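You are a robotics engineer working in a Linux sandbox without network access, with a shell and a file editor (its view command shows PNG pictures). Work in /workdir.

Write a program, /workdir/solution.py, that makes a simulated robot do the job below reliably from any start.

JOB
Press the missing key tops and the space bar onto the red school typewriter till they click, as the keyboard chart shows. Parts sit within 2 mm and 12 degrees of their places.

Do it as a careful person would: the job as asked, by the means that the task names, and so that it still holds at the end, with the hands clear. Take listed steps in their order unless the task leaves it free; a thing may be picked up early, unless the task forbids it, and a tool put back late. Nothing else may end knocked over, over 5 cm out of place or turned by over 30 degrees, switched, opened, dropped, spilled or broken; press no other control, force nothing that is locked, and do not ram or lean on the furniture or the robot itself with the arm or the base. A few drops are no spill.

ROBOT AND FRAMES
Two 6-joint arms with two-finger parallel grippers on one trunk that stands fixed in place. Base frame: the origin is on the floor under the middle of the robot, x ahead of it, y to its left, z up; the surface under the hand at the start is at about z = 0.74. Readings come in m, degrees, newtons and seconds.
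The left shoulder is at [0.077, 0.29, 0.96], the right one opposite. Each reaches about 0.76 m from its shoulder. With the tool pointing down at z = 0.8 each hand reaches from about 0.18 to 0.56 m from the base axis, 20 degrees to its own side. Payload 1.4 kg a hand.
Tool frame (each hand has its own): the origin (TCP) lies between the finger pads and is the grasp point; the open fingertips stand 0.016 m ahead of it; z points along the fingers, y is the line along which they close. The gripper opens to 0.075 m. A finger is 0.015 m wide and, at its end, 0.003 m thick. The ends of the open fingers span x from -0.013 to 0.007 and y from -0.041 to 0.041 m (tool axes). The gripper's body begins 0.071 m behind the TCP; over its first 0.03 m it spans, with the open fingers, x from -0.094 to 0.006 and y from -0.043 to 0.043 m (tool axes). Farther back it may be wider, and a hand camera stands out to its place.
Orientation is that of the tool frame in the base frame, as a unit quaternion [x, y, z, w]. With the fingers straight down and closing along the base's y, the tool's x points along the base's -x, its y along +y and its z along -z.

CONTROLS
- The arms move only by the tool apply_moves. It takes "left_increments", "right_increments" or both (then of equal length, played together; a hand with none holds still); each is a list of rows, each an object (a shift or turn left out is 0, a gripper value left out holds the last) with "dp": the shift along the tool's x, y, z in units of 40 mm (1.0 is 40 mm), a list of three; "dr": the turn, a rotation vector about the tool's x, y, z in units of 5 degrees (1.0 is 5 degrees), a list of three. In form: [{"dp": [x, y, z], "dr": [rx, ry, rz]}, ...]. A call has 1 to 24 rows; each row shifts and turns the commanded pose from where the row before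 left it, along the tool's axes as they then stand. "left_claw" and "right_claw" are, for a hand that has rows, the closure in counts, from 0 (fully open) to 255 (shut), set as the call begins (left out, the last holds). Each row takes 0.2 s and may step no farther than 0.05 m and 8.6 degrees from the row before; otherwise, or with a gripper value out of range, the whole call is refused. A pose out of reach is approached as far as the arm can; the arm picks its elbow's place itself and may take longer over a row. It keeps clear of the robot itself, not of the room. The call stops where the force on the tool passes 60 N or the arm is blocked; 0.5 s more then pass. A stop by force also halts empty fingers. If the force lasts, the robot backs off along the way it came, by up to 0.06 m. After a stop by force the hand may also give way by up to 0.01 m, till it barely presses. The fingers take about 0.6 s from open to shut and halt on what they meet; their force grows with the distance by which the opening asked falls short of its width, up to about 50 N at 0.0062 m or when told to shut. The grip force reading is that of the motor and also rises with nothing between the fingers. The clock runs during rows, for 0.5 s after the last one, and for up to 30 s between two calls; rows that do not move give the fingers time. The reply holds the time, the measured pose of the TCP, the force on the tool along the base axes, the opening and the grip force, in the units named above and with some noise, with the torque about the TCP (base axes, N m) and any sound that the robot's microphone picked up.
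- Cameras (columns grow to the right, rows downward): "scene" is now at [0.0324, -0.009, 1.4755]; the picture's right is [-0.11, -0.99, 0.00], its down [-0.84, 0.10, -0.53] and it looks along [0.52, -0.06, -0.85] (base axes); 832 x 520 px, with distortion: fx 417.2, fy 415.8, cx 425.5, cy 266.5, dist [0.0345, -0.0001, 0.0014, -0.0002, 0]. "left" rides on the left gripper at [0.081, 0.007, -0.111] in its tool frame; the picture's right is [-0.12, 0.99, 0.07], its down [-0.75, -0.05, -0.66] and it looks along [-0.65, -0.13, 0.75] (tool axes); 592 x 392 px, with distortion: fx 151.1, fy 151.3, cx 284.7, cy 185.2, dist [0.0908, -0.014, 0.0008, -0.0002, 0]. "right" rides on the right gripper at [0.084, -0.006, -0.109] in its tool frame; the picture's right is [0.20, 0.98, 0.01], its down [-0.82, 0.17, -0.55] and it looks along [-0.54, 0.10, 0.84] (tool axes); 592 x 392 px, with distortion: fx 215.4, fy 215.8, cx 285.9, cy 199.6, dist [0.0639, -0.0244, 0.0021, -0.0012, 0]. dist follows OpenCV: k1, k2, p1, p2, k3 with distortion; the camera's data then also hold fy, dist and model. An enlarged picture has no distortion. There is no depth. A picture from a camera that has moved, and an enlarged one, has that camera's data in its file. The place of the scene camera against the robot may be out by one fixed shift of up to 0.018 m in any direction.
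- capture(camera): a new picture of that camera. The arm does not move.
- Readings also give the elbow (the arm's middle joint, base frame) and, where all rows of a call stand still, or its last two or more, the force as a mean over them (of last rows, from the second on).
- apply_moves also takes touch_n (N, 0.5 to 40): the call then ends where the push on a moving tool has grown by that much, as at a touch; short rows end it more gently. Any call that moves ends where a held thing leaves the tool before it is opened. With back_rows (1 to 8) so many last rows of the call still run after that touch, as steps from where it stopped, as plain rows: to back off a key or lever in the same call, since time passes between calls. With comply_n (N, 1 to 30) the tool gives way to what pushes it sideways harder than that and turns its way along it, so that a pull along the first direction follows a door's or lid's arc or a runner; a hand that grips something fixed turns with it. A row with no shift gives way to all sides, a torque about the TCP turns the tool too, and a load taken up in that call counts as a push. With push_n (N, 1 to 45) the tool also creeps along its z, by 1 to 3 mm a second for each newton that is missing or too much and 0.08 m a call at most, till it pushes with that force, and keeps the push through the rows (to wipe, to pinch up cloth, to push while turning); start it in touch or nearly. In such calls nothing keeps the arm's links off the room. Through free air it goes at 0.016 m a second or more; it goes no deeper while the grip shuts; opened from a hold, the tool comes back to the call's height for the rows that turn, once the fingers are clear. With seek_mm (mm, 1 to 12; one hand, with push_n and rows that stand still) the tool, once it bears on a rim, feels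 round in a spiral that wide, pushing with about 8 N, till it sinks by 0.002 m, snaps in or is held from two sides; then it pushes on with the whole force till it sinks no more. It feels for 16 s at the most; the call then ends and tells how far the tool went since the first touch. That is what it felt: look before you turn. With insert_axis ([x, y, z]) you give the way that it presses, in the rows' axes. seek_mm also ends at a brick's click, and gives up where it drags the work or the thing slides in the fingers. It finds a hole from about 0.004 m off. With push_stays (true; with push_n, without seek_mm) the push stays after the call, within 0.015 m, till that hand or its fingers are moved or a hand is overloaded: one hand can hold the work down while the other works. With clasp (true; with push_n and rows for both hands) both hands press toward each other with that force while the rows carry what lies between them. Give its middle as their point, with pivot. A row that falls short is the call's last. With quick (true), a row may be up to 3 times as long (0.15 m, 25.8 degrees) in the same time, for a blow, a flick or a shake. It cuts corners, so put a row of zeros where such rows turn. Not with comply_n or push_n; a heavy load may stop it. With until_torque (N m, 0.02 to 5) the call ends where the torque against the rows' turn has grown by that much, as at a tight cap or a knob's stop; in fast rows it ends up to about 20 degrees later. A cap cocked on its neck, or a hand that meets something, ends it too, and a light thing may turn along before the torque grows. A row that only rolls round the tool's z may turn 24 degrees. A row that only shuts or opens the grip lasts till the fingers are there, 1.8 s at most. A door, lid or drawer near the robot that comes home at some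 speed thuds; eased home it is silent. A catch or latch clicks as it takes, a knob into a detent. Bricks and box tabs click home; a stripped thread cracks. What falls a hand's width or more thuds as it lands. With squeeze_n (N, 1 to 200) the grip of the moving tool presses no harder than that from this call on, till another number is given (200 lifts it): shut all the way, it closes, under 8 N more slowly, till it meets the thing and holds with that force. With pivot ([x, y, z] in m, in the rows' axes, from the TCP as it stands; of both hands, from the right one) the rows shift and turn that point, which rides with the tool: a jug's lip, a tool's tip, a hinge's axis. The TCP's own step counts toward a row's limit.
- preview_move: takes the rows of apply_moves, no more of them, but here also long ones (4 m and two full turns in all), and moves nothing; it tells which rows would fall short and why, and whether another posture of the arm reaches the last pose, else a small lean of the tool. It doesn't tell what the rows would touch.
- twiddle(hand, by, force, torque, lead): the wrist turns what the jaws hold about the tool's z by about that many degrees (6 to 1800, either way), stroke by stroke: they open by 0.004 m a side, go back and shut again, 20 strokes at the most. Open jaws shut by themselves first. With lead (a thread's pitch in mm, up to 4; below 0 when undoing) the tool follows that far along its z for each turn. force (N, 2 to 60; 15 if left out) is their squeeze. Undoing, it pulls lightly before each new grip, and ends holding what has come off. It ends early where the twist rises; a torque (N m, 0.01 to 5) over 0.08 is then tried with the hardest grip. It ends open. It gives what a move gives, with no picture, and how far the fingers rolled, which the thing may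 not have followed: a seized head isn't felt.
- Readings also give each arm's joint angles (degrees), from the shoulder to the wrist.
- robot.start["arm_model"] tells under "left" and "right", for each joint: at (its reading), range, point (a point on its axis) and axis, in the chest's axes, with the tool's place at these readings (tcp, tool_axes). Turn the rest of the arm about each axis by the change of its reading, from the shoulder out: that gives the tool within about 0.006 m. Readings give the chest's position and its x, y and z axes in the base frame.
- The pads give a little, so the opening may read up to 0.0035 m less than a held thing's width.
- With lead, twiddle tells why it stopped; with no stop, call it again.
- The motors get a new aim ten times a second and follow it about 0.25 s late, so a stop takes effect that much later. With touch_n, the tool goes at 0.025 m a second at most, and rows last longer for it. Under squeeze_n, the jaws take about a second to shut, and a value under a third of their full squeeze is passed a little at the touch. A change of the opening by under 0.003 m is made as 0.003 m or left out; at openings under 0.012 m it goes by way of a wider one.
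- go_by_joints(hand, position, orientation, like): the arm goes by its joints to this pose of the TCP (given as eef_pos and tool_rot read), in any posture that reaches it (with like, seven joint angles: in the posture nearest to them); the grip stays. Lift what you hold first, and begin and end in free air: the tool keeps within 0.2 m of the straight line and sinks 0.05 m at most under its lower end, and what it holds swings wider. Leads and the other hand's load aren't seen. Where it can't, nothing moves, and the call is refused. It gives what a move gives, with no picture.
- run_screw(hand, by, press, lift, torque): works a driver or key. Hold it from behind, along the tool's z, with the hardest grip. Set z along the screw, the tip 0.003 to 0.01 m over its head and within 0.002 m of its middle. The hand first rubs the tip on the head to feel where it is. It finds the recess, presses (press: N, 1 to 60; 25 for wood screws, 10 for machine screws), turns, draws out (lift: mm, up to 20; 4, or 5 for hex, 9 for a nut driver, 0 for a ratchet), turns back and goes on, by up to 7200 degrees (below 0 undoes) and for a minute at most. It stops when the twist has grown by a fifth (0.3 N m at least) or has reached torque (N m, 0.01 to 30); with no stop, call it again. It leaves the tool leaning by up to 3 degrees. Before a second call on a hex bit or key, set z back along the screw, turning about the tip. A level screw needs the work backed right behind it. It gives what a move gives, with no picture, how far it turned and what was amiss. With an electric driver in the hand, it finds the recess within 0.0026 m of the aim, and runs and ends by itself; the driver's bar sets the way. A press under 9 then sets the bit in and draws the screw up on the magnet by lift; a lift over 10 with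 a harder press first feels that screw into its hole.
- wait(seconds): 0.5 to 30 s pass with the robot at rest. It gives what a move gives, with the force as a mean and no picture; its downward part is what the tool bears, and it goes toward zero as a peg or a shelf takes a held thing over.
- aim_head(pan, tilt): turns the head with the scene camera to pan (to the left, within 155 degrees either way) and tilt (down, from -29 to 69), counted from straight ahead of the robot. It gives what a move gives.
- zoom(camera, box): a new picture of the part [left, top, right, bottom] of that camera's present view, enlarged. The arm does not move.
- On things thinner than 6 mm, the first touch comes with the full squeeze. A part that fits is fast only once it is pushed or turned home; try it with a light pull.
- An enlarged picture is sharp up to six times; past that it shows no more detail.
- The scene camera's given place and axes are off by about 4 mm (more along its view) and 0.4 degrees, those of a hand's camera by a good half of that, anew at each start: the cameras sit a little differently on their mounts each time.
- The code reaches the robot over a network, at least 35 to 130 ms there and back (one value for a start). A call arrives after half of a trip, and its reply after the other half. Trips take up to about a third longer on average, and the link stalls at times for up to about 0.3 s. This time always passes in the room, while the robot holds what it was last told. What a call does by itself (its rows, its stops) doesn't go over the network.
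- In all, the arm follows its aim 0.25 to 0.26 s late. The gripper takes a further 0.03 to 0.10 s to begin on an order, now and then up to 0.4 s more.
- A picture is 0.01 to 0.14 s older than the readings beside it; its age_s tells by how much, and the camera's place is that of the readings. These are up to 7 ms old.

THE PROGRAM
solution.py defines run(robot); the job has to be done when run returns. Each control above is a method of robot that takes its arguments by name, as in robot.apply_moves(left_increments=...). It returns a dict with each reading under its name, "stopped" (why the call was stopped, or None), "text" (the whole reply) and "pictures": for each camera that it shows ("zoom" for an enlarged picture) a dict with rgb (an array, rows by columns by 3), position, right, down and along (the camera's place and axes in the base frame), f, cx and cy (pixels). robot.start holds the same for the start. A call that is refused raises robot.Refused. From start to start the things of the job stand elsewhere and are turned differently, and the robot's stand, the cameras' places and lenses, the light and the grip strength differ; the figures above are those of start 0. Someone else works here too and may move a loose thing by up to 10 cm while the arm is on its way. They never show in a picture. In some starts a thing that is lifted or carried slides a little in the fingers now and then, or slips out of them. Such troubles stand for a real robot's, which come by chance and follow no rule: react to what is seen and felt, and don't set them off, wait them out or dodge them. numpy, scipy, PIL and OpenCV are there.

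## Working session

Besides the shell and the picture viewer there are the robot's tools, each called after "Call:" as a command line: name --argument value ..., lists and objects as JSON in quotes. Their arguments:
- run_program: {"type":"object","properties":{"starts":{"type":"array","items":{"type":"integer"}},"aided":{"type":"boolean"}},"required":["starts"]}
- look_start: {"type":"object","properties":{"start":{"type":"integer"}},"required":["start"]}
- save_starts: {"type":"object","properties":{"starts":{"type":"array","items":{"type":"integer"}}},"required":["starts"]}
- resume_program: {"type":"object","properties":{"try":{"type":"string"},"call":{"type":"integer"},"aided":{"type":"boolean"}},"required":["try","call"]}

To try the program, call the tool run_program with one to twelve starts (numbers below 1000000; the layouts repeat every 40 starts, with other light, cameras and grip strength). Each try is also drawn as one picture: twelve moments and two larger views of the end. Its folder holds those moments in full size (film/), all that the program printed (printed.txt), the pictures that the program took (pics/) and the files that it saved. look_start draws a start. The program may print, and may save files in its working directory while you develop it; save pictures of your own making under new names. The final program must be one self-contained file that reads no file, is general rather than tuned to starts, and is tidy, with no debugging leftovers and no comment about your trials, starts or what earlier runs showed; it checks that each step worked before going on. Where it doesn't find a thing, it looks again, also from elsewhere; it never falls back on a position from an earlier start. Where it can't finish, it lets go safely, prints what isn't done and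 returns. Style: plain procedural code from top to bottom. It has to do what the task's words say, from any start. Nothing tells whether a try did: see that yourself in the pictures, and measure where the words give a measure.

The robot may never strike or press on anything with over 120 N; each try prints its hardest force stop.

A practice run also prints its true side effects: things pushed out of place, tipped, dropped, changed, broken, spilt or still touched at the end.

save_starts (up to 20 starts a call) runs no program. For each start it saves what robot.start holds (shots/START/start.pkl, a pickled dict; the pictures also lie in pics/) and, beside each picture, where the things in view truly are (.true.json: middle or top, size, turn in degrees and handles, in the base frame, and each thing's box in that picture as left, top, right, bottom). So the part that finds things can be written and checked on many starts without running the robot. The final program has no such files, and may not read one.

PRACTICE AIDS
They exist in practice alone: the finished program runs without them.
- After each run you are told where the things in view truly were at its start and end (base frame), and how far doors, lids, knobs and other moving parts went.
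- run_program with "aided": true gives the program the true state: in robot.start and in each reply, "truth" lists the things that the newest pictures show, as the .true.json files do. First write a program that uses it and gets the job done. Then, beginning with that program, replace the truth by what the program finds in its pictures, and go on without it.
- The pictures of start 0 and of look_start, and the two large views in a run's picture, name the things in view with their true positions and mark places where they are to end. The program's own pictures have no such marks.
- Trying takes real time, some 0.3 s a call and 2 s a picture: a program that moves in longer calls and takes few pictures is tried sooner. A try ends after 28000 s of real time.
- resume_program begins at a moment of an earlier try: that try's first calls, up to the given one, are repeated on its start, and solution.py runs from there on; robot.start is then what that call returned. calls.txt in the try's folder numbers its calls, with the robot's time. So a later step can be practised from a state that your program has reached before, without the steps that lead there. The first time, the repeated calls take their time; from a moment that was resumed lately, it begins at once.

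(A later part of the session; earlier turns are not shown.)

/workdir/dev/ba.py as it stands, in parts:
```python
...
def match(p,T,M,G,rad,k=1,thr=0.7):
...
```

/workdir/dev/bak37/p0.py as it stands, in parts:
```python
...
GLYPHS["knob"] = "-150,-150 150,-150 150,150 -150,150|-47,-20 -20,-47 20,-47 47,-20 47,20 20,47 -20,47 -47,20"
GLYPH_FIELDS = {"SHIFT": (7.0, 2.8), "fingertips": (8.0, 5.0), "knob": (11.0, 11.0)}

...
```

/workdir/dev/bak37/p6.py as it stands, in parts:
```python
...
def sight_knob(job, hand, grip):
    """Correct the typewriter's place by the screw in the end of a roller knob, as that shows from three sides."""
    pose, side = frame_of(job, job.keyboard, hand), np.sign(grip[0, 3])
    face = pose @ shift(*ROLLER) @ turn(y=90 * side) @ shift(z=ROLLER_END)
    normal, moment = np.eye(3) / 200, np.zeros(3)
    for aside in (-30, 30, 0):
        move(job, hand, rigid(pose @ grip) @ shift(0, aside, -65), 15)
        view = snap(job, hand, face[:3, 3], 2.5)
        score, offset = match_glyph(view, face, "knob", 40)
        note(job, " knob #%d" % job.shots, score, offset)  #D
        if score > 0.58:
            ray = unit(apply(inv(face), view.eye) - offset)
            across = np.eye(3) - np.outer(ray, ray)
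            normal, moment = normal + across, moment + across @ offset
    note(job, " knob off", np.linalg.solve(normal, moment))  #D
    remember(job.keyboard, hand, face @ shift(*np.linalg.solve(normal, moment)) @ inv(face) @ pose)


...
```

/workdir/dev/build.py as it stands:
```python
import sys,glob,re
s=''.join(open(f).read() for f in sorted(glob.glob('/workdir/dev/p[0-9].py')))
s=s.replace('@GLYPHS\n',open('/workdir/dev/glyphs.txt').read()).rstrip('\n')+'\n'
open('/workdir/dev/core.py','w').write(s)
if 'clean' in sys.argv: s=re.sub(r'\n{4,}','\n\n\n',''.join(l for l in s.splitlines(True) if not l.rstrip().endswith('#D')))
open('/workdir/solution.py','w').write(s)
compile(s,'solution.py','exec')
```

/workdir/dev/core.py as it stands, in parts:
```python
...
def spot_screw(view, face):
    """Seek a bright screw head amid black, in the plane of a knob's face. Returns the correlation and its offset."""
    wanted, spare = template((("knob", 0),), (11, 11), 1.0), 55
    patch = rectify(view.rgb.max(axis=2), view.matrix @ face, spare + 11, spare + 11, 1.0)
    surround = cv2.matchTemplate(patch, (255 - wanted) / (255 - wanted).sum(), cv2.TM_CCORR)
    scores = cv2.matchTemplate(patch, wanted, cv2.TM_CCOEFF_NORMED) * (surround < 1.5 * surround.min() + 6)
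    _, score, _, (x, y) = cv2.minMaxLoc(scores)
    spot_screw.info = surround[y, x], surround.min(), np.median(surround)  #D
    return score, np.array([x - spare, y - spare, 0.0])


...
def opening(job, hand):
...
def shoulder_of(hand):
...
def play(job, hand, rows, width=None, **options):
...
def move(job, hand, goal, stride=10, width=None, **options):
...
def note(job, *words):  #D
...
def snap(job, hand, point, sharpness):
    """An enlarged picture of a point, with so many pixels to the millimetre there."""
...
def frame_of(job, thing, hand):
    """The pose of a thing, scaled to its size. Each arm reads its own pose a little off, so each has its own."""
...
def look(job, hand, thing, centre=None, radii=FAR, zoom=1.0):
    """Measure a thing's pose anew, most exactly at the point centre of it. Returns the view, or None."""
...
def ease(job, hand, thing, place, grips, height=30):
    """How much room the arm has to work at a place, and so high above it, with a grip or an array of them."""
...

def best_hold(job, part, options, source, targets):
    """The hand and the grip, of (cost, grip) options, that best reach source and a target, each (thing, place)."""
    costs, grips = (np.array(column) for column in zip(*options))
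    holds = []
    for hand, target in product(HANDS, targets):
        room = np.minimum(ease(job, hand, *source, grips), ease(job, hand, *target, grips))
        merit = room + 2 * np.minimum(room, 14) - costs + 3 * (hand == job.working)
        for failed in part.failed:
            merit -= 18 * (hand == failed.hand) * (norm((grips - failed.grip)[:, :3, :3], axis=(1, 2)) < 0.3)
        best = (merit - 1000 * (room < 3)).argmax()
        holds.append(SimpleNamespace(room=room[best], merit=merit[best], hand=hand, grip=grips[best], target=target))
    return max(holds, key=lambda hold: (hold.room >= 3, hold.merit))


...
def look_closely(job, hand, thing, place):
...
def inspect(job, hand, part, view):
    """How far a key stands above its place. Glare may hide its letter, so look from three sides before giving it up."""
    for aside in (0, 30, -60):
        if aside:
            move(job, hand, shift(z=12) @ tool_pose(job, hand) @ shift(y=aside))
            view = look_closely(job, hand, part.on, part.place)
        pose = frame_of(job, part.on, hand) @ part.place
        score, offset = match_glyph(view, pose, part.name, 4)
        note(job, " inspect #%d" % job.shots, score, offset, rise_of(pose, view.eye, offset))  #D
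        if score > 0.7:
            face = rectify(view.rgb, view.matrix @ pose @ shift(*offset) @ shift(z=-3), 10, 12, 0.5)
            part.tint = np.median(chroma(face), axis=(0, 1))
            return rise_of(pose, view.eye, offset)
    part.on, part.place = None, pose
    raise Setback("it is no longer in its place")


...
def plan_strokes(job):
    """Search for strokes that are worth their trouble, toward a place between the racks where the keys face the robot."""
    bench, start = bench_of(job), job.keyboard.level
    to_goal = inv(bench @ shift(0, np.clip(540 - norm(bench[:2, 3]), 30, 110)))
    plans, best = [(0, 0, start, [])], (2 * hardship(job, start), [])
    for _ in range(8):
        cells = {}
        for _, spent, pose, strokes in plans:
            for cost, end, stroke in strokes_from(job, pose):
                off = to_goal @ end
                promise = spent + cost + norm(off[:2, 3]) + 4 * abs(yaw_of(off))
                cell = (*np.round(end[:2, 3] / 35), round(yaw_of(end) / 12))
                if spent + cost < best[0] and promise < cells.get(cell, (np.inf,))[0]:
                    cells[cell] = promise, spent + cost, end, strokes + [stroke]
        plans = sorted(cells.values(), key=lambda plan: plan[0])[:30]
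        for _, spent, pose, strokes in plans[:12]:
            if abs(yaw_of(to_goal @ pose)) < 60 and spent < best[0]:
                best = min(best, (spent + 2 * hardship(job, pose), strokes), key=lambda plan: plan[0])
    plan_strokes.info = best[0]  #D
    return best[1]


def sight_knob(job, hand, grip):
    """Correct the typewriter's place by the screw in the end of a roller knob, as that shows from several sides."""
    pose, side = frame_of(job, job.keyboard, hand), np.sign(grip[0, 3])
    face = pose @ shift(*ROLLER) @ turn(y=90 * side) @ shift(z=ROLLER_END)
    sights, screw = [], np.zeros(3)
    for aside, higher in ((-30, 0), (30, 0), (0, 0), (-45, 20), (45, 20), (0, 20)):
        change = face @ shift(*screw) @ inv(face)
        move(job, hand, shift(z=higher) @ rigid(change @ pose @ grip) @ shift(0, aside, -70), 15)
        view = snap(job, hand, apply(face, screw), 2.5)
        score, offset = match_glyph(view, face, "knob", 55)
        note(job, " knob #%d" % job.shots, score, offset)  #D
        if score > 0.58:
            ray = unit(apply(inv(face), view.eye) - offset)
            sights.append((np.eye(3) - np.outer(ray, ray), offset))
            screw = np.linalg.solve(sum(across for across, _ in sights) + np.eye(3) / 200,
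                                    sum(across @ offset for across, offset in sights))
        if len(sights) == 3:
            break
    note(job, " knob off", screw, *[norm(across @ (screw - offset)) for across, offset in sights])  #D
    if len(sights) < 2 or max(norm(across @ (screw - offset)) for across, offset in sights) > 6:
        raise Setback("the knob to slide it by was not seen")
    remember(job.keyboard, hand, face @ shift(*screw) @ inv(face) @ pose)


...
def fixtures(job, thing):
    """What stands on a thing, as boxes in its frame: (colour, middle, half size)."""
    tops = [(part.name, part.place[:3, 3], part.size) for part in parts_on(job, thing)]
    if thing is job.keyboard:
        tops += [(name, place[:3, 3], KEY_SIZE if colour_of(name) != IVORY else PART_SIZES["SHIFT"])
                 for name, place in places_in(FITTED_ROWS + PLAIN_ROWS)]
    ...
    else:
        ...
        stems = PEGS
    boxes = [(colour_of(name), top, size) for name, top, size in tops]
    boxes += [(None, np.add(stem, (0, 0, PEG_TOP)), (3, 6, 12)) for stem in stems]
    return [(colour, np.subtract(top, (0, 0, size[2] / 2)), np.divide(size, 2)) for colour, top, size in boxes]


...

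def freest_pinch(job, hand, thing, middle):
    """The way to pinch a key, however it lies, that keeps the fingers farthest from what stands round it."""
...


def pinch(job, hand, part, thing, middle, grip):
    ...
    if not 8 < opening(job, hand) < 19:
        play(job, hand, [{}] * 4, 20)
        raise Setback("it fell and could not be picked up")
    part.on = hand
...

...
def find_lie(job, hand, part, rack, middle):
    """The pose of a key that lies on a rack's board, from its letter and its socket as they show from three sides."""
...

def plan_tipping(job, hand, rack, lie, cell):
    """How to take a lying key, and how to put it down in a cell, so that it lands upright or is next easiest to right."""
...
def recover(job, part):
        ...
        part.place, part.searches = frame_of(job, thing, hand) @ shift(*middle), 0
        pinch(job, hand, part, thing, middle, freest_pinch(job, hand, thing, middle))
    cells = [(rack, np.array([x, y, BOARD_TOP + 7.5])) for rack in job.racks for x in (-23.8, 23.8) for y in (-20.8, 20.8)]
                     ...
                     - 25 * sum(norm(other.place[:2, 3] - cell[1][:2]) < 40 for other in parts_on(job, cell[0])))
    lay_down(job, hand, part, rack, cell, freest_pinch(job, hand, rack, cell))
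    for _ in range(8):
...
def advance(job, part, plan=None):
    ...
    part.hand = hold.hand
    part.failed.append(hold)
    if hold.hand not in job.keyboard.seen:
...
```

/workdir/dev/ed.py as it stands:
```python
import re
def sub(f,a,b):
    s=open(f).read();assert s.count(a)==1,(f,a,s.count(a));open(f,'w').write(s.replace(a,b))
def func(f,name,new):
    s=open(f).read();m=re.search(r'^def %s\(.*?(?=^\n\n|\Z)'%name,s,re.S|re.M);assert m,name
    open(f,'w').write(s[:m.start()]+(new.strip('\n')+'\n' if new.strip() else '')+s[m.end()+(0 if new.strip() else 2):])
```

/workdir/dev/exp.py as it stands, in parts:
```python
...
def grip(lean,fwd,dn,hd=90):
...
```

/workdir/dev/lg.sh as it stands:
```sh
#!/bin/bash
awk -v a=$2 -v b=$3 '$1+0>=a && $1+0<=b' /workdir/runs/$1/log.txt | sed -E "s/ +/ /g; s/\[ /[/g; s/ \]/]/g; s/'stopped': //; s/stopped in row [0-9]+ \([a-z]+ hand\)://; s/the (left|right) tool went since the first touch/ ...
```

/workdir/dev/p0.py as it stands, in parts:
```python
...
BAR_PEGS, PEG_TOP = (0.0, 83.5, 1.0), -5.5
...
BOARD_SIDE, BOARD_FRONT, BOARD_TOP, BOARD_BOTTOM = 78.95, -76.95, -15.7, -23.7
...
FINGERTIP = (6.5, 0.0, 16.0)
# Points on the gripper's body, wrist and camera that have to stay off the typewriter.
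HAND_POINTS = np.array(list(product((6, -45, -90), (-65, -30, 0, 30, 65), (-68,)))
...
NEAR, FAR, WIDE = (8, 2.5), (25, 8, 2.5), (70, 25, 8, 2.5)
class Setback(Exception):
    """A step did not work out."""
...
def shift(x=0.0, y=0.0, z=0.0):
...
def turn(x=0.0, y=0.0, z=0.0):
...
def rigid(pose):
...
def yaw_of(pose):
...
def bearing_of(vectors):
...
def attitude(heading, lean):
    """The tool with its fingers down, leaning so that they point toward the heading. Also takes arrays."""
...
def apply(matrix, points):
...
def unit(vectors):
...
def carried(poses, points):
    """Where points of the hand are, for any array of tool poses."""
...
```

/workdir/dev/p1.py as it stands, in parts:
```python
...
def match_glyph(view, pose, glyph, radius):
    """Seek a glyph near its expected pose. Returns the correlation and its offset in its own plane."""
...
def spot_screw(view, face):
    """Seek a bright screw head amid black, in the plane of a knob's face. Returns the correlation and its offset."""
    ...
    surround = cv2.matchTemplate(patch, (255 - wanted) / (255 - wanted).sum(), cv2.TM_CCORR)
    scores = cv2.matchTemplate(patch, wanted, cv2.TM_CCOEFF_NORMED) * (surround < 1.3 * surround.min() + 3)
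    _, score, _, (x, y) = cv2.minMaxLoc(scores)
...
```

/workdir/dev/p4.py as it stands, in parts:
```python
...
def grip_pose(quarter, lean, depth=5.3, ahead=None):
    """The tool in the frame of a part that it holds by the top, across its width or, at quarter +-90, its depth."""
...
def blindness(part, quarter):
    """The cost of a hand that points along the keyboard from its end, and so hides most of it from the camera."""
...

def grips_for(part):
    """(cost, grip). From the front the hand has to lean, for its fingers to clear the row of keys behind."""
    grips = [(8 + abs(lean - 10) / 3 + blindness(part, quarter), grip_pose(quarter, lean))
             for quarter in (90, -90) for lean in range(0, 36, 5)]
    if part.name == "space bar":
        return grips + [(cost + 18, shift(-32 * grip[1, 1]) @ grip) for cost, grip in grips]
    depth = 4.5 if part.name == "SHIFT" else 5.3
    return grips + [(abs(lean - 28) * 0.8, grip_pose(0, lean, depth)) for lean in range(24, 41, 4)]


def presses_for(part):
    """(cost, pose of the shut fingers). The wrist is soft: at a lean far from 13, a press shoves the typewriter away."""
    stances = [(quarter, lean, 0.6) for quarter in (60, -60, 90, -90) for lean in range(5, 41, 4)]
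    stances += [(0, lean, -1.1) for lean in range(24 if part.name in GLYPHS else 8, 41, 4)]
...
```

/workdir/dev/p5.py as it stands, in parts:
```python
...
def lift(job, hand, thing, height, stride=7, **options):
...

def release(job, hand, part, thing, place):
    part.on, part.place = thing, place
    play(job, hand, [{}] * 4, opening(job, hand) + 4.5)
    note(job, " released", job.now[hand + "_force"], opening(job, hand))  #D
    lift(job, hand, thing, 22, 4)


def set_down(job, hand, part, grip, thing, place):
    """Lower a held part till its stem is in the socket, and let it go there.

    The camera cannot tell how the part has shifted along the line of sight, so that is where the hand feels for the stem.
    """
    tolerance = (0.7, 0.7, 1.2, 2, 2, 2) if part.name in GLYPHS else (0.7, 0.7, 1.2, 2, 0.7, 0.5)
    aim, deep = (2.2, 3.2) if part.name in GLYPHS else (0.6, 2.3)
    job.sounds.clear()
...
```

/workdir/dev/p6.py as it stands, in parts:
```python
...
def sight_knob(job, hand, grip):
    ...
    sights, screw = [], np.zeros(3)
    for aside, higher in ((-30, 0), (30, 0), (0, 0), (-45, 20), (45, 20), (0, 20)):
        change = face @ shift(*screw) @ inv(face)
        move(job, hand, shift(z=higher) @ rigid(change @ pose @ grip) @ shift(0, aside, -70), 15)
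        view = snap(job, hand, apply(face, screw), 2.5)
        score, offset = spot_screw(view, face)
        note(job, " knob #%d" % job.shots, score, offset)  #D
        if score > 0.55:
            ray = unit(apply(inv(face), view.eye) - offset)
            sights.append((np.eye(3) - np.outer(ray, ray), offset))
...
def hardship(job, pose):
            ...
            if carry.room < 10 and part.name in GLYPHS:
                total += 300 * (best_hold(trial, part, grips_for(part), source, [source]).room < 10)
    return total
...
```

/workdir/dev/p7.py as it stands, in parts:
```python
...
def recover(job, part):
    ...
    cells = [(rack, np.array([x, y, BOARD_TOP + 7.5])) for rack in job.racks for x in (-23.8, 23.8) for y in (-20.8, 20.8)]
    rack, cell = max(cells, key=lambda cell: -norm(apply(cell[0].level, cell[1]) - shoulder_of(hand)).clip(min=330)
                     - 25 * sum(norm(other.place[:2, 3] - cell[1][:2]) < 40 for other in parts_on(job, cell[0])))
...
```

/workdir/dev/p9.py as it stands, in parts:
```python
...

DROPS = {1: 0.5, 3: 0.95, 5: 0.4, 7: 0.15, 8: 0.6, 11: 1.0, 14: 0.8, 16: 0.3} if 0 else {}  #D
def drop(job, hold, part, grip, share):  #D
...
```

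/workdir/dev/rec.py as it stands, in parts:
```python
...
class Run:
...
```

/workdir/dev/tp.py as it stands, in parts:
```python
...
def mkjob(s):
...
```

View /workdir/tmp/a.png

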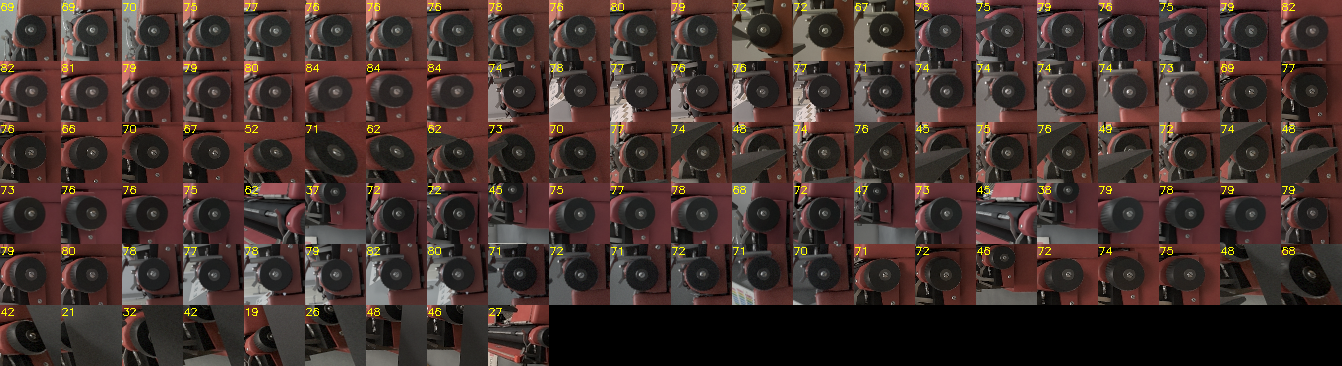

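```bash
cd /workdir/dev; python3 - <<'EOF'
from ed import sub,func
sub('p1.py','1.5 * surround.min() + 6','1.3 * surround.min() + 3')
sub('p6.py','''        score, offset = match_glyph(view, face, "knob", 55)''','''        score, offset = spot_screw(view, face)''')
sub('p6.py','if score > 0.58:\n            ray','if score > 0.55:\n            ray')
sub('p0.py',''', "knob": (11.0, 11.0)}''','}')
EOF
cd ..; dev/lg.sh 039_start136 100 130 120; echo; dev/lg.sh 039_start130 935 984 150
```

```text
 106.9 overlook right #49 (22, 22, 0, 0, 0.21) [-11.0, -39.5, 13.0]
 110.7 knob #50 0.81 [-21.85 17.72 0.]
 112.3 knob #51 0.75 [-22.37 13.74 0.]
 113.4 knob #52 0.78 [-21.78 17.57 0.]
 113.4 knob off [-16.05 16.16 -13.09] 1.0 1.13 1.29
 113.4 LOST #53 (0, 0, 0, 0, inf) None
 115.7 LOST #54 (0, 0, 0, 0, inf) None
 117.5 LOST #55 (0, 0, 0, 0, inf) None
 118.8 LOST #56 (0, 0, 0, 0, inf) None
 120.3 LOST #57 (0, 0, 0, 0, inf) None
 121.9 LOST #58 (0, 0, 0, 0, inf) None
 123.4 at handle [167.55 87.5 108.25] 40.0 [-10.25 -4.51 1.07] [-1.7, -3.8, 6.0] #58 (0, 0, 0, 0, inf) None

 935.3 lower 0 [0.03 0.05 1.68] [0.09 0.13 0.07] [-0.2, -0.3, 0.4] #412 (27, 27, 0, 0, 0.07) [-0.6, 0.4, -0.1]
 937.0 released [-1.3, 1.4, 1.3] 18.5
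 938.8 PRESS S left 35.0 0.0 24.0 [-61.91 -86.35] 26.42
 940.2 approach 22 #413 (30, 31, 0, 0, 0.08) [-2.8, 0.9, 0.8]
 940.2 inspect #413 0.97 [-0.05 1.73 0.] 1.38
 941.9 align 6 [-4.13 1.5 0.23] [-0.14 0.11 0.08] #414 (28, 29, 0, 0, 0.08) [1.8, -1.0, -0.9] m1 a0
 943.4 align 6 [-1.89 0.38 0.1] [-0.07 0.02 -0.01] #415 (28, 29, 0, 0, 0.08) [1.2, -0.5, 0.1] m1 a1
 944.9 align 6 [0.01 -0.24 0.15] [0.33 -0.23 -0.05] #416 (28, 29, 0, 0, 0.08) [0.4, 0.1, 0.2] m1 a2
 947.4 touched [0.52 0.65 1.06] [0.1, 1.1, 9.6] #417 (28, 28, 0, 0, 0.08) [0.1, -0.2, -1.2]
 949.7 ! {'heard': 'snap'}
 949.7 pushed [-0.72 0.43 -1.9] [-6.3, 1.6, 18.9] 20
 952.1 inspect #418 0.97 [-0.08 -0.05 0.] -0.05
 952.1 SEATED S True
 952.1 PART A left 35.0 0.0 28.0 [-80.04 -86.35] 26.77
 955.2 approach 35 #419 (1, 1, 56, 56, 0.18) [-1.0, 1.2, 2.5]
 955.2 inspect #419 0.92 [-0.08 0.26 0.] 0.18
 956.9 align 9 [1.52 -0.3 0.64] [-0.03 -0.26 -0.63] #420 (1, 1, 54, 54, 0.21) [1.9, 1.1, 0.5] m1 a0
 958.4 align 0 [-0.4 0.53 0.94] [0.14 -0.24 -0.2] #421 (0, 1, 52, 53, 0.23) [-0.1, -0.8, -0.7] m1 a0
 959.9 align 0 [-0.07 -0.86 -0.49] [-0.21 -0.02 0.13] #422 (0, 1, 53, 54, 0.23) [0.7, 0.5, 0.2] m1 a1
 962.6 gripped 13.6 13.39 7.7 [1.72 -0.07 11.62] [0.42 0.08 0.25] #423 (0, 1, 52, 54, 0.23) [0.2, 0.0, 0.1]
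 967.6 approach 45 #424 (29, 29, 0, 0, 0.1) [-2.4, -1.0, -1.9]
 967.6 held #425 13.3 10.9 0.83 [-0.19 0.56 0.]
 969.6 align 16 [-2.5 1.85 1.39] [-0.14 -0.03 0.14] #426 (26, 26, 0, 0, 0.1) [2.9, -0.7, -0.3] m1 a0
 971.1 align 8.5 [-0.56 0.79 -1.54] [0.11 -0.11 0.02] #427 (26, 26, 0, 0, 0.1) [0.6, -0.1, 1.3] m1 a0
 972.7 align 8.5 [0.09 0.31 1.32] [0.19 -0.12 -0.05] #428 (26, 26, 0, 0, 0.1) [-0.2, -0.4, -1.4] m1 a1
 972.7 held #429 13.3 11.2 0.74 [-0.25 0.26 0.]
 974.3 lower 0 [-0.01 0.63 3.63] [-0.13 0.03 -0.02] [-1.4, 1.4, 0.3] #430 (25, 26, 0, 0, 0.1) [0.4, 0.3, 0.1]
 975.2 lower 0 [-0.05 -0.16 1.84] [-0.23 0.02 -0.08] [-0.4, -1.1, 0.5] #431 (25, 25, 0, 0, 0.1) [-0.4, -0.2, -0.2]
 977.0 released [0.9, -0.6, 2.4] 15.0
 978.8 PRESS A left 35.0 0.0 24.0 [-80.04 -86.35] 27.35
 980.2 approach 22 #432 (28, 28, 0, 0, 0.1) [1.9, -4.5, 0.9]
 980.2 inspect #432 0.0 [0. 0. 0.] 0.0
 981.7 inspect #433 0.44 [-1.72 -1.04 0.] -1.61
 983.9 inspect #434 0.4 [-3.81 1.66 0.] 2.14
 983.9 SETBACK it is no longer in its place
 983.9 FETCH A [526.03 123.87 800.37]
```

```bash
cd /workdir; python3 dev/sh.py 3 530 039_start130 429-433 412; python3 - <<'EOF'
import re,glob,numpy as np,collections
D=[]
for d in sorted(glob.glob('/workdir/runs/03[679]*/log.txt')):
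    t=open(d).read()
    for b in re.split(r'\n(?= *[\d.]+ (?:PART|PRESS|STROKES|FETCH))',t)[1:]:
        m=re.match(r' *([\d.]+) PART (\S+) (\S)\S+ (\S+) (\S+) (\S+) \[ *(\S+)',b)
        h=re.findall(r'held #\d+ (\S+)',b);r=re.search(r'released .*\] (\S+)',b)
        if m and h and r: D.append((m[2]+('r' if float(m[7])>100 else '')+("'" if abs(float(m[5]))>1 else ''),float(r[1])-float(h[-1]),d.split('/')[-2]))
for k in sorted(set(d[0] for d in D)):
    v=[d[1] for d in D if d[0]==k];print(k,len(v),'%.1f/%.1f'%(min(v),np.median(v)),end=' | ')
print([(d[0],round(d[1],1),d[2][-3:]) for d in D if d[1]<3])
EOF
```

```text
A 36 1.3/2.5 | A' 15 3.7/4.0 | B 31 3.4/4.8 | B' 2 3.9/4.0 | C 30 3.9/4.8 | C' 2 4.8/4.9 | D 27 3.9/4.8 | D' 6 4.0/4.4 | F 30 3.9/4.8 | F' 4 4.1/4.5 | G 32 3.5/4.8 | G' 3 4.8/4.9 | H 21 3.7/4.8 | H' 12 3.8/4.8 | J 30 3.4/4.7 | J' 3 3.9/4.0 | K 32 3.7/4.1 | K' 3 4.9/5.0 | L 28 3.6/4.0 | L' 8 4.0/4.8 | M 21 3.9/4.8 | M' 12 3.8/4.8 | N 32 3.5/4.5 | N' 3 4.0/4.8 | S 30 3.5/4.5 | S' 3 5.0/5.0 | SHIFT 28 3.9/4.1 | SHIFT' 5 4.0/5.0 | SHIFTr 31 3.6/4.0 | SHIFTr' 3 4.8/4.8 | V 28 3.7/4.1 | V' 6 3.8/4.8 | X 31 3.9/4.8 | X' 3 4.0/4.0 | Z 25 3.5/4.2 | Z' 8 3.8/4.5 | [('A', 1.7, '107'), ('A', 2.7, 't48'), ('A', 2.3, 't63'), ('A', 1.6, 't68'), ('A', 1.9, '107'), ('A', 2.1, '114'), ('A', 1.7, '117'), ('A', 1.9, 't41'), ('A', 2.5, 't42'), ('A', 2.3, 't43'), ('A', 2.5, 't49'), ('A', 1.4, 't61'), ('A', 1.3, 't68'), ('A', 1.9, '120'), ('A', 2.5, '124'), ('A', 1.8, '125'), ('A', 1.7, '130'), ('A', 2.2, '132'), ('A', 2.3, '133'), ('A', 2.3, '136')]
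```

View /workdir/tmp/a.png

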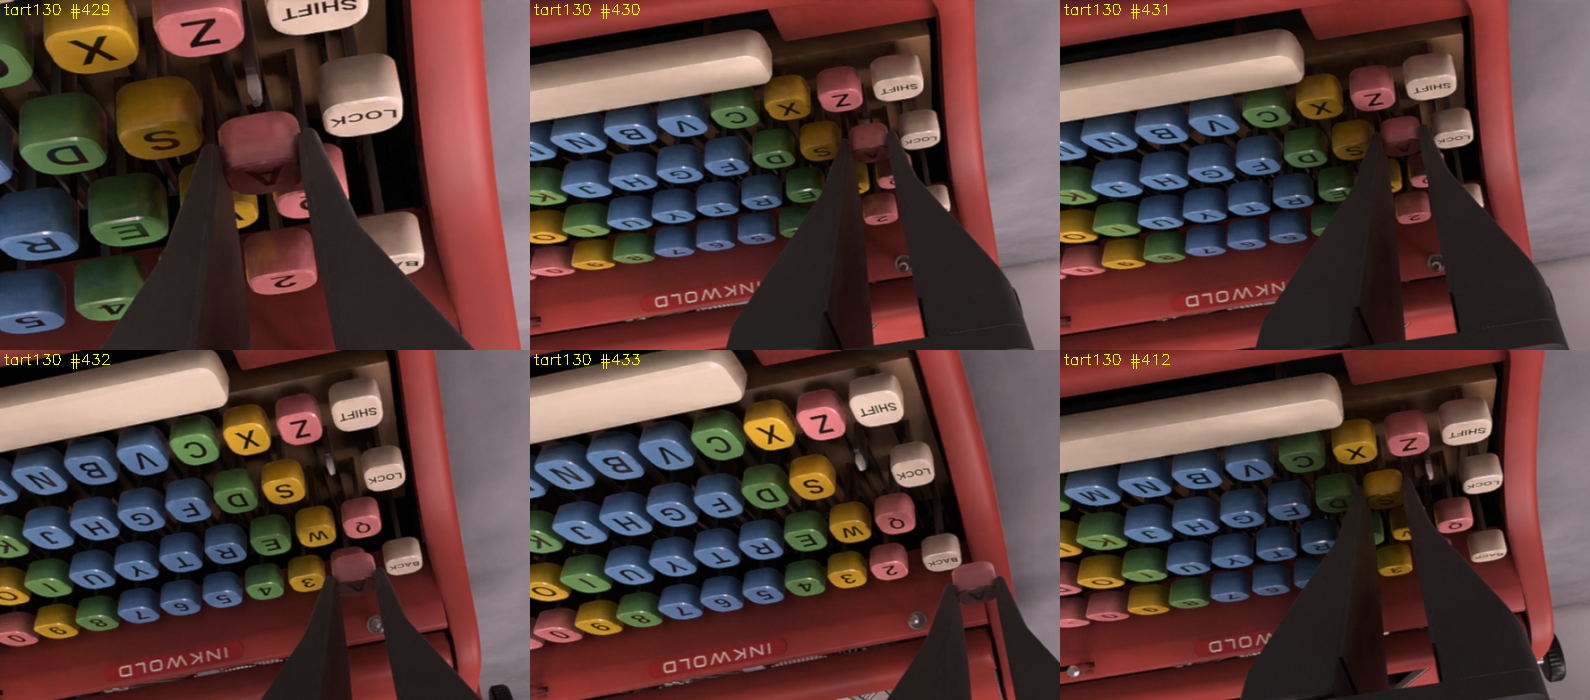

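```bash
cd /workdir; ls runs/039_start130 | head; grep -nE " (97[5-9]|98[0-4])\.[0-9] ?s?" runs/039_start130/calls.txt | cut -c1-260 | head -12; sed -n 1,3p runs/039_start130/calls.txt | cut -c1-200
```

```text
calls.txt
dump.pkl
film
film.png
log.txt
pics
printed.txt
solution.py
921:921 975.2 s apply_moves
922:922 975.3 s zoom
923:923 977.0 s apply_moves
924:924 978.8 s apply_moves
925:925 980.2 s apply_moves
926:926 980.2 s zoom
927:927 981.7 s apply_moves
928:928 981.8 s zoom
929:929 983.9 s apply_moves
930:930 983.9 s zoom
1 1.6 s apply_moves
2 4.3 s apply_moves
3 4.4 s zoom
```

```bash
cd /workdir/dev; python3 - <<'EOF'
from ed import sub,func
func('p5.py','release','''
def release(job, hand, part, thing, place):
    """Let a part go. Fingers that are hemmed in by other keys may take it along, so shut them above it to see."""
    part.on, part.place = thing, place
    play(job, hand, [{}] * 4, opening(job, hand) + 4.5)
    note(job, " released", job.now[hand + "_force"], opening(job, hand))  #D
    lift(job, hand, thing, 22, 4)
    note(job, " lifted", opening(job, hand))  #D
    play(job, hand, [{}] * 4, 0)
    if opening(job, hand) > 9:
        part.on = hand
        raise Setback("it stayed in the fingers")
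    opening(job, hand) > 1 and note(job, " shut to", opening(job, hand))  #D
''')
func('p4.py','grips_for','''
def grips_for(part):
    """(cost, grip). From the front the hand has to lean, for its fingers to clear the row of keys behind.

    The gaps beside SHIFT are narrow, and A, the last of its row, has a neighbour on either side.
    """
    grips = [(8 + abs(lean - 10) / 3 + blindness(part, quarter), grip_pose(quarter, lean))
             for quarter in (90, -90) for lean in range(0, 36, 5)]
    if part.name == "space bar":
        return grips + [(cost + 18, shift(-32 * grip[1, 1]) @ grip) for cost, grip in grips]
    cost, depth = {"SHIFT": (0, 4.5), "A": (20, 4.2)}.get(part.name, (0, 5.3))
    return grips + [(cost + abs(lean - 28) * 0.8, grip_pose(0, lean, depth)) for lean in range(24, 41, 4)]
''')
sub('p6.py','''    for aside, higher in ((-30, 0), (30, 0), (0, 0), (-45, 20), (45, 20), (0, 20)):
        change = face @ shift(*screw) @ inv(face)
        move(job, hand, shift(z=higher) @ rigid(change @ pose @ grip) @ shift(0, aside, -70), 15)
''','''    for aside, higher in ((-35, 0), (35, 0), (0, 0), (-45, 20), (45, 20), (0, 20)):
        stance = shift(z=higher) @ rigid(face @ shift(*screw) @ inv(face) @ pose @ grip)
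        for run_up in (12, 0):
            move(job, hand, stance @ shift(0, aside - run_up, -70), 15)
''')
EOF
cd ..; python3 dev/build.py; dev/lg.sh 039_start136 930 985 150 | head -20; cd dev; python3 tp.py 3 16 19 27 33 37 14 34 8 | cut -c1-330
```

```text
 930.3 ! {'heard': 'snap'}
 930.3 pushed [-0.5 0.72 -2.07] [-6.1, 2.9, 20.3] 20
 932.8 inspect #370 0.95 [-0.12 -0.02 0.] -0.03
 932.8 SEATED D True
 932.8 PART S left 35.0 0.0 28.0 [-61.91 -86.35] 41.95
 936.3 approach 35 #371 (0, 0, 50, 50, 0.32) [-0.1, 2.0, -2.1]
 936.3 inspect #371 0.16 [-2.07 -0.96 0.] -0.88
 937.9 LOST #372 (0, 0, 34, 34, 22.34) None
 937.9 SETBACK lost from sight
 940.4 PART S left 35.0 0.0 28.0 [-61.91 -86.35] 42.09
 941.4 approach 35 #373 (0, 0, 49, 49, 0.31) [-1.5, -0.4, -0.3]
 941.4 inspect #373 0.17 [-1.29 -0.44 0.] -0.46
 943.0 LOST #374 (0, 0, 33, 34, 22.36) None
 943.0 SETBACK lost from sight
 945.5 PART S left 20.32 90.0 0.0 [-61.91 -86.35] 42.22
 949.4 approach 35 #375 (7, 7, 55, 55, 0.17) [0.2, 1.9, -1.5]
 949.4 inspect #375 0.0 [0. 0. 0.] 0.0
 951.0 inspect #376 0.33 [3.65 -2.11 0.] -7.79
 953.2 inspect #377 0.31 [-2.57 -1.43 0.] 5.87
 953.2 SETBACK it is no longer in its place
3 905 | l12,-139 q90 l20 n8/3>(502,87,-62) i18 | r167,87 q90 l40 n8/2>(552,70,-28) i0 | l3,-139 q-90 l20 n8/1>(452,30,0) i0 => 5  pull 0 13s
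16 5103 | l14,-139 q90 l40 n10/3>(598,42,-47) i0 | r169,87 q90 l60 n6/2>(641,66,-23) i0 | l3,-139 q-90 l20 n8/1>(545,17,5) i0 => 20  pull 0 26s
19 8420 | r-153,87 q-90 l65 n10/7>(699,76,119) i1 | l-153,87 q-90 l65 n8/6>(710,136,85) i0 | l-153,87 q-90 l65 n6/5>(716,191,61) i0 | l1,-139 q-90 l40 n10/4>(620,16,60) i0 | r2,-139 q-90 l30 n9/3>(505,-113,49) i0 | l-153,87 q-90 l65 n8/2>(565,-103,16) i0 | l1,-139 q-90 l40 n5/1>(511,-70,-2) i0 => 15  pull 0 68s
27 4732 | l14,-139 q90 l40 n5/3>(617,23,-68) i0 | r169,87 q90 l60 n10/2>(657,-46,-27) i0 | r13,-139 q90 l30 n7/1>(544,-59,-6) i0 => 20  pull 0 24s
33 7831 | l167,87 q90 l40 n9/5>(506,39,226) i0 | l13,-139 q90 l30 n3/4>(530,89,232) i1 | l167,87 q90 l40 n9/3>(624,44,263) i0 | l13,-139 q90 l30 n8/2>(548,40,-61) i0 | r14,-139 q90 l40 n10/1>(477,-22,-19) i0 => 13  pull 0 34s
37 4717 | l14,-139 q90 l40 n6/2>(594,29,-69) i0 | l10,-139 q90 l10 n10/1>(550,-59,-27) i0 => 13  pull 0 13s
14 120 | l12,-139 q90 l20 n2/4>(462,73,267) i0 | r166,87 q90 l30 n10/3>(576,95,-57) i0 | r167,87 q90 l40 n5/2>(597,60,-37) i0 | r14,-139 q90 l40 n7/1>(504,41,-11) i1 => 16  pull 0 30s
34 90 => 90 Z SH pull 0 4s
8 195 | r12,-139 q90 l20 n5/1>(569,-62,-15) i22 => 20  pull 0 4s
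```

```bash
cd /workdir/dev; cat > mv.py <<'EOF'
# when did a thing move:  mv.py RUN word
from rec import *
R=Run(sys.argv[1]);last=None
for n in sorted(R.shot):
    for t in R.shot[n].get('truth') or []:
        if sys.argv[2] in t['name']:
            c=np.array(t['centre'])*1000
            if last is None or norm(c-last[1])>3: print(last and last[0],'->',n,R.shot[n]['hand'][0],c,t['yaw'],t.get('tilt'),end=' | ')
            last=n,c
print()
EOF
python3 mv.py 039_start136 'letter s' | cut -c1-500
```

```text
None -> 1 l [526. 384. 760.] -100.0 0 | 252 -> 253 l [536. 362. 755.] 158.0 90 | 400 -> 401 l [455. 328. 786.] 98.0 90 | 402 -> 403 l [456. 325. 769.] 97.0 90 | 403 -> 404 l [454. 325. 755.] 97.0 90 | 415 -> 416 l [458. 326. 803.] 18.0 20 | 417 -> 418 l [454. 325. 774.] 19.0 20 | 418 -> 419 l [453. 326. 760.] 20.0 20 | 419 -> 420 l [453. 327. 754.] 23.0 0 | 429 -> 430 l [474.  76. 837.] -97.0 3 | 431 -> 432 l [468.  68. 800.] -97.0 0 | 432 -> 433 l [466.  69. 792.] -97.0 1 | 440 -> 441 l [466.  
```

```bash
cd /workdir; grep -B6 -A4 "#253" runs/039_start136/log.txt | sed -E 's/ +/ /g' | cut -c1-150; python3 dev/sh.py 3 500 039_start136 251-253
```

```text
 640.2 PART L left 35.0 0.0 28.0 [ 65. -86.35] 35.53
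 643.5 approach 35 #249 (11, 12, 57, 59, 0.06) [-0.1, 2.0, 2.1]
 643.5 inspect #249 0.95 [ 0.3 -0.21 0. ] -0.13
 645.3 align 9 [1.13 2.62 2.02] [-0.01 -0.11 -0.32] #250 (12, 12, 51, 51, 0.06) [-0.0, -1.2, -0.6] m1 a0
 646.9 align 9 [-0.19 0.12 -0.82] [-0.03 -0.04 -0.23] #251 (12, 12, 48, 50, 0.06) [-0.3, -0.3, 0.2] m1 a1
 648.5 align 0 [ 0.71 -0.28 -0.04] [-0.01 -0.09 0.06] #252 (12, 12, 49, 49, 0.06) [-0.0, -0.5, -0.1] m1 a0
 651.4 gripped 14.2 14.01 6.4 [ 1.58 0.43 12.11] [0.17 0.29 0.23] #253 (10, 11, 49, 49, 0.06) [-0.6, 0.7, 0.3]
 657.9 approach 45 #254 (26, 27, 0, 0, 0.06) [5.7, -4.0, -7.7]
 657.9 held #255 13.9 11.0 0.75 [-0.36 -0.17 0. ]
 660.3 align 16 [-0.15 2.36 0.17] [0.1 0.38 0.01] #256 (21, 21, 0, 0, 0.06) [0.2, -2.4, -0.6] m1 a0
 661.9 align 8.5 [0.53 0.14 0.74] [ 0.35 -0.2 0.18] #257 (21, 21, 0, 0, 0.06) [-0.4, 0.2, -0.1] m1 a0
```

View /workdir/tmp/a.png

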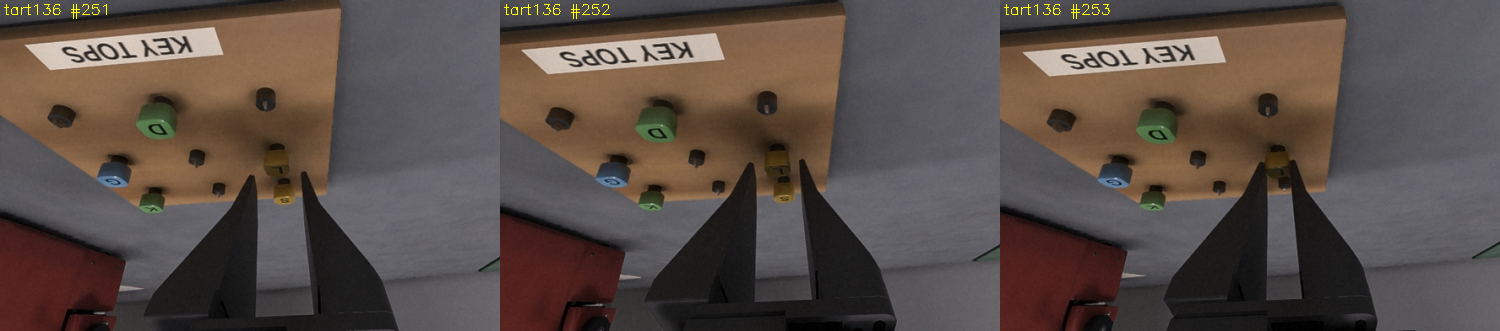

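```bash
cd /workdir/dev; python3 - <<'EOF'
from ed import sub,func
sub('p0.py','''# Points on the gripper's body''','''# Points on the outer sides of the fingers, opened for a loose key.
FINGER_POINTS = np.array([(x, side * y, z) for z, back, y in ((15, -8, 11), (8, -12, 12), (0, -16, 13), (-8, -20, 14), (-16, -25, 15))
                          for x in np.linspace(back, 6, 4) for side in (-1, 1)])
# Points on the gripper's body''')
sub('p5.py','''            view = look_closely(job, hand, part.on, part.place)
        pose = frame_of(job, part.on, hand) @ part.place
''','''            view = look(job, hand, part.on, part.place[:3, 3], NEAR, zoom=0.75)
        pose = frame_of(job, part.on, hand) @ part.place
        view = view or snap(job, hand, pose[:3, 3], 3)
''')
func('p7.py','freest_pinch','''
def freedom(job, hand, part, thing, middle, grips):
    """How well each grip suits a loose key: by the arm's reach, by what stands round the key, and by what has failed."""
    fingers = carried(grips, FINGER_POINTS) + middle
    gaps = np.min([(abs(fingers - centre) - half).max(axis=2) for _, centre, half in fixtures(job, thing)], axis=(0, 2))
    room = ease(job, hand, thing, shift(*middle), grips)
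    return room + 19 * np.minimum(room, 8) + 8 * np.minimum(gaps, 4) + 20 * np.minimum(gaps, 1) - 2 * distrust(part, hand, grips)


def freest_pinch(job, hand, part, thing, middle):
    """The best way to pinch a key however it lies."""
    grips = np.array([grip_pose(quarter, lean, 3.5, -5) for quarter in range(0, 360, 15) for lean in range(5, 46, 10)])
    return grips[np.argmax(freedom(job, hand, part, thing, middle, grips) + 20 * grips[:, 2, 0])]
''')
sub('p4.py','''def best_hold(job, part, options, source, targets):''','''def distrust(part, hand, grips):
    """The cost of being like the grips that have failed on a part."""
    return sum(18 * (norm((grips - grip)[:, :3, :3], axis=(1, 2)) < 0.4) for user, grip in part.failed if user == hand)


def best_hold(job, part, options, source, targets):''')
sub('p4.py','''        merit = room + 2 * np.minimum(room, 14) - costs + 3 * (hand == job.working)
        for failed in part.failed:
            merit -= 18 * (hand == failed.hand) * (norm((grips - failed.grip)[:, :3, :3], axis=(1, 2)) < 0.3)
''','''        merit = room + 2 * np.minimum(room, 14) - costs + 3 * (hand == job.working) - distrust(part, hand, grips)
''')
sub('p9.py','part.failed.append(hold)','part.failed.append((hold.hand, hold.grip))')
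sub('p7.py','''        play(job, hand, [{}] * 4, 20)
        raise''','''        part.failed.append((hand, grip))
        play(job, hand, [{}] * 4, 20)
        raise''')
func('p7.py','plan_tipping','''
def plan_tipping(job, hand, part, rack, lie, cell):
    """How to take a lying key, and how to put it down in a cell, so that it lands aright or is next easiest to right."""
    edge = lie[:3, abs(lie[2, :3]).argmin()]
    takes, puts = (attitude(*np.meshgrid(headings, (-26, -18, 0, 20, 36, 44))).reshape(-1, 4, 4) @ shift(-2.5, 0, -14)
                   for headings in (bearing_of(edge) + np.arange(0, 360, 90), np.arange(0, 360, 15)))
    free = np.add.outer(freedom(job, hand, part, rack, lie[:3, 3], takes), freedom(job, hand, part, rack, cell, puts))
    lies = puts @ inv(takes)[:, None] @ lie
    tilt = np.degrees(np.arccos(lies[..., 2, 2].clip(-1, 1)))
    away = unit(cell - apply(inv(rack.level), shoulder_of(hand)))
    cost = np.where(tilt < 35, 1.5 * tilt + abs(bearing_of(lies[..., :3, 0])) / 2,
                    200 + abs(tilt - 90) + 40 * lies[..., :3, 2] @ (away + 0.7 * lie[:3, 2]))
    take, put = np.unravel_index((cost - free / 2).argmin(), cost.shape)
    note(job, " tip", tilt[take, put], bearing_of(lies[take, put, :3, 0]), free[take, put], *[(round(yaw_of(g)), round(np.degrees(np.arcsin(-g[2, 0])))) for g in (takes[take], puts[put])])  #D
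    return takes[take], puts[put]
''')
sub('p7.py','freest_pinch(job, hand, thing, middle))','freest_pinch(job, hand, part, thing, middle))')
sub('p7.py','freest_pinch(job, hand, rack, cell))','freest_pinch(job, hand, part, rack, cell))')
sub('p7.py','''    for _ in range(8):
        lie = find_lie(job, hand, part, rack, cell)
        if lie[2, 2] > 0.9:
            part.on, part.place = rack, lie @ shift(z=5)
            return
        take, put = plan_tipping(job, hand, rack, lie, cell)''','''    for leeway in range(20, 200, 20):
        lie = find_lie(job, hand, part, rack, cell)
        if lie[2, 2] > 0.9 and abs(yaw_of(lie)) < max(leeway - 60, 20):
            part.on, part.place, part.failed = rack, lie @ shift(z=5), []
            return
        take, put = plan_tipping(job, hand, part, rack, lie, cell)''')
sub('p7.py','''    for leeway in range(20, 200, 20):
        lie = find_lie(job, hand, part, rack, cell)
        if lie[2, 2] > 0.9 and abs(yaw_of(lie)) < max(leeway - 60, 20):''','''    for leeway in [20] * 5 + [180] * 4:
        lie = find_lie(job, hand, part, rack, cell)
        if lie[2, 2] > 0.9 and abs(yaw_of(lie)) <= leeway:''')
sub('p7.py','''    boxes += [(None, np.add(stem, (0, 0, PEG_TOP)), (3, 6, 12)) for stem in stems]''','''    boxes += [(None, np.add(stem, (0, 0, PEG_TOP)), (3, 6, 12) if thing is job.keyboard else (8, 8, 12)) for stem in stems]''')
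EOF
cd ..; python3 dev/build.py; cd dev; cat > t44.py <<'EOF'
# offline tipping simulation
from tp import *
import core,collections
core.note=lambda *a:None
rng=np.random.default_rng(0)
rests=[turn(x=a) for a in (0,90,180,-90)]+[turn(y=a) for a in (90,-90)]
for s in (0,10,33,16):
  job=mkjob(s);out=[]
  for hand,rack in zip(('right','left'),job.racks):
    part=next(p for p in job.parts if p.on is rack and p.name in 'MV');part.on=None
    cell=np.array([-23.8,-20.8,BOARD_TOP+7.5]);res=[];fr=[]
    for rest in rests:
      for yaw in (10,55,100,170,230,300):
        lie=shift(*cell[:2]+rng.normal(0,2,2),BOARD_TOP+abs(rest[2,:3])@part.size/2)@turn(z=yaw)@rest
        for k in range(9):
            if lie[2,2]>.9 and abs(yaw_of(lie))<20: break
            take,put=plan_tipping(job,hand,part,rack,lie,cell)
            fr.append(min(freedom(job,hand,part,rack,lie[:3,3],take[None])[0],freedom(job,hand,part,rack,cell,put[None])[0]))
            L=(put@inv(take)@lie)[:3,:3];i=abs(L[2]).argmax();up=L[:,i]*np.sign(L[2,i]);ax=np.cross(up,[0,0,1]);an=np.degrees(np.arcsin(min(1,norm(ax))))
            M=np.eye(4);M[:3,:3]=L;M=turn(*an*ax/(norm(ax)+1e-9))@M
            lie=shift(*cell[:2]+rng.normal(0,2,2),BOARD_TOP+abs(M[2,:3])@part.size/2)@M
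        res.append(k if lie[2,2]>.9 else 9)
    print(s,hand,''.join(map(str,res)),np.percentile(fr,[0,10,50]).round())
EOF
python3 t44.py
```

```text
0 right 011111111221222232111211111111111111 [ 81. 184. 229.]
0 left 011111112221223232111211111111111111 [121. 204. 225.]
10 right 011111222322232222311211112111111111 [139. 206. 226.]
10 left 011111222332333223331221223222111113 [128. 220. 239.]
33 right 011111212221999999222422111112122111 [ 19. 211. 239.]
33 left 011111212221455434222322111122122111 [142. 207. 233.]
16 right 011111222332223223311221112111111112 [127. 213. 231.]
16 left 011111222322322223311221122211111113 [160. 217. 233.]
```

```bash
cd /workdir/dev; python3 - <<'EOF'
from ed import sub,func
sub('p7.py','''key=lambda cell: -norm(apply(cell[0].level, cell[1]) - shoulder_of(hand)).clip(min=330)''','''key=lambda cell: -abs(norm(apply(cell[0].level, cell[1]) - shoulder_of(hand)) - 380) / 2''')
sub('p9.py','{1: 0.5, 3: 0.95, 5: 0.4, 7: 0.15, 8: 0.6, 11: 1.0, 14: 0.8, 16: 0.3} if 0 else {}','{2: 0.3, 5: 0.4, 6: 0.15, 11: 0.9, 14: 0.7, 16: 0.3, 18: 0.6} if 1 else {}')
EOF
cd ..; python3 dev/build.py
```

```text
(no output)
```

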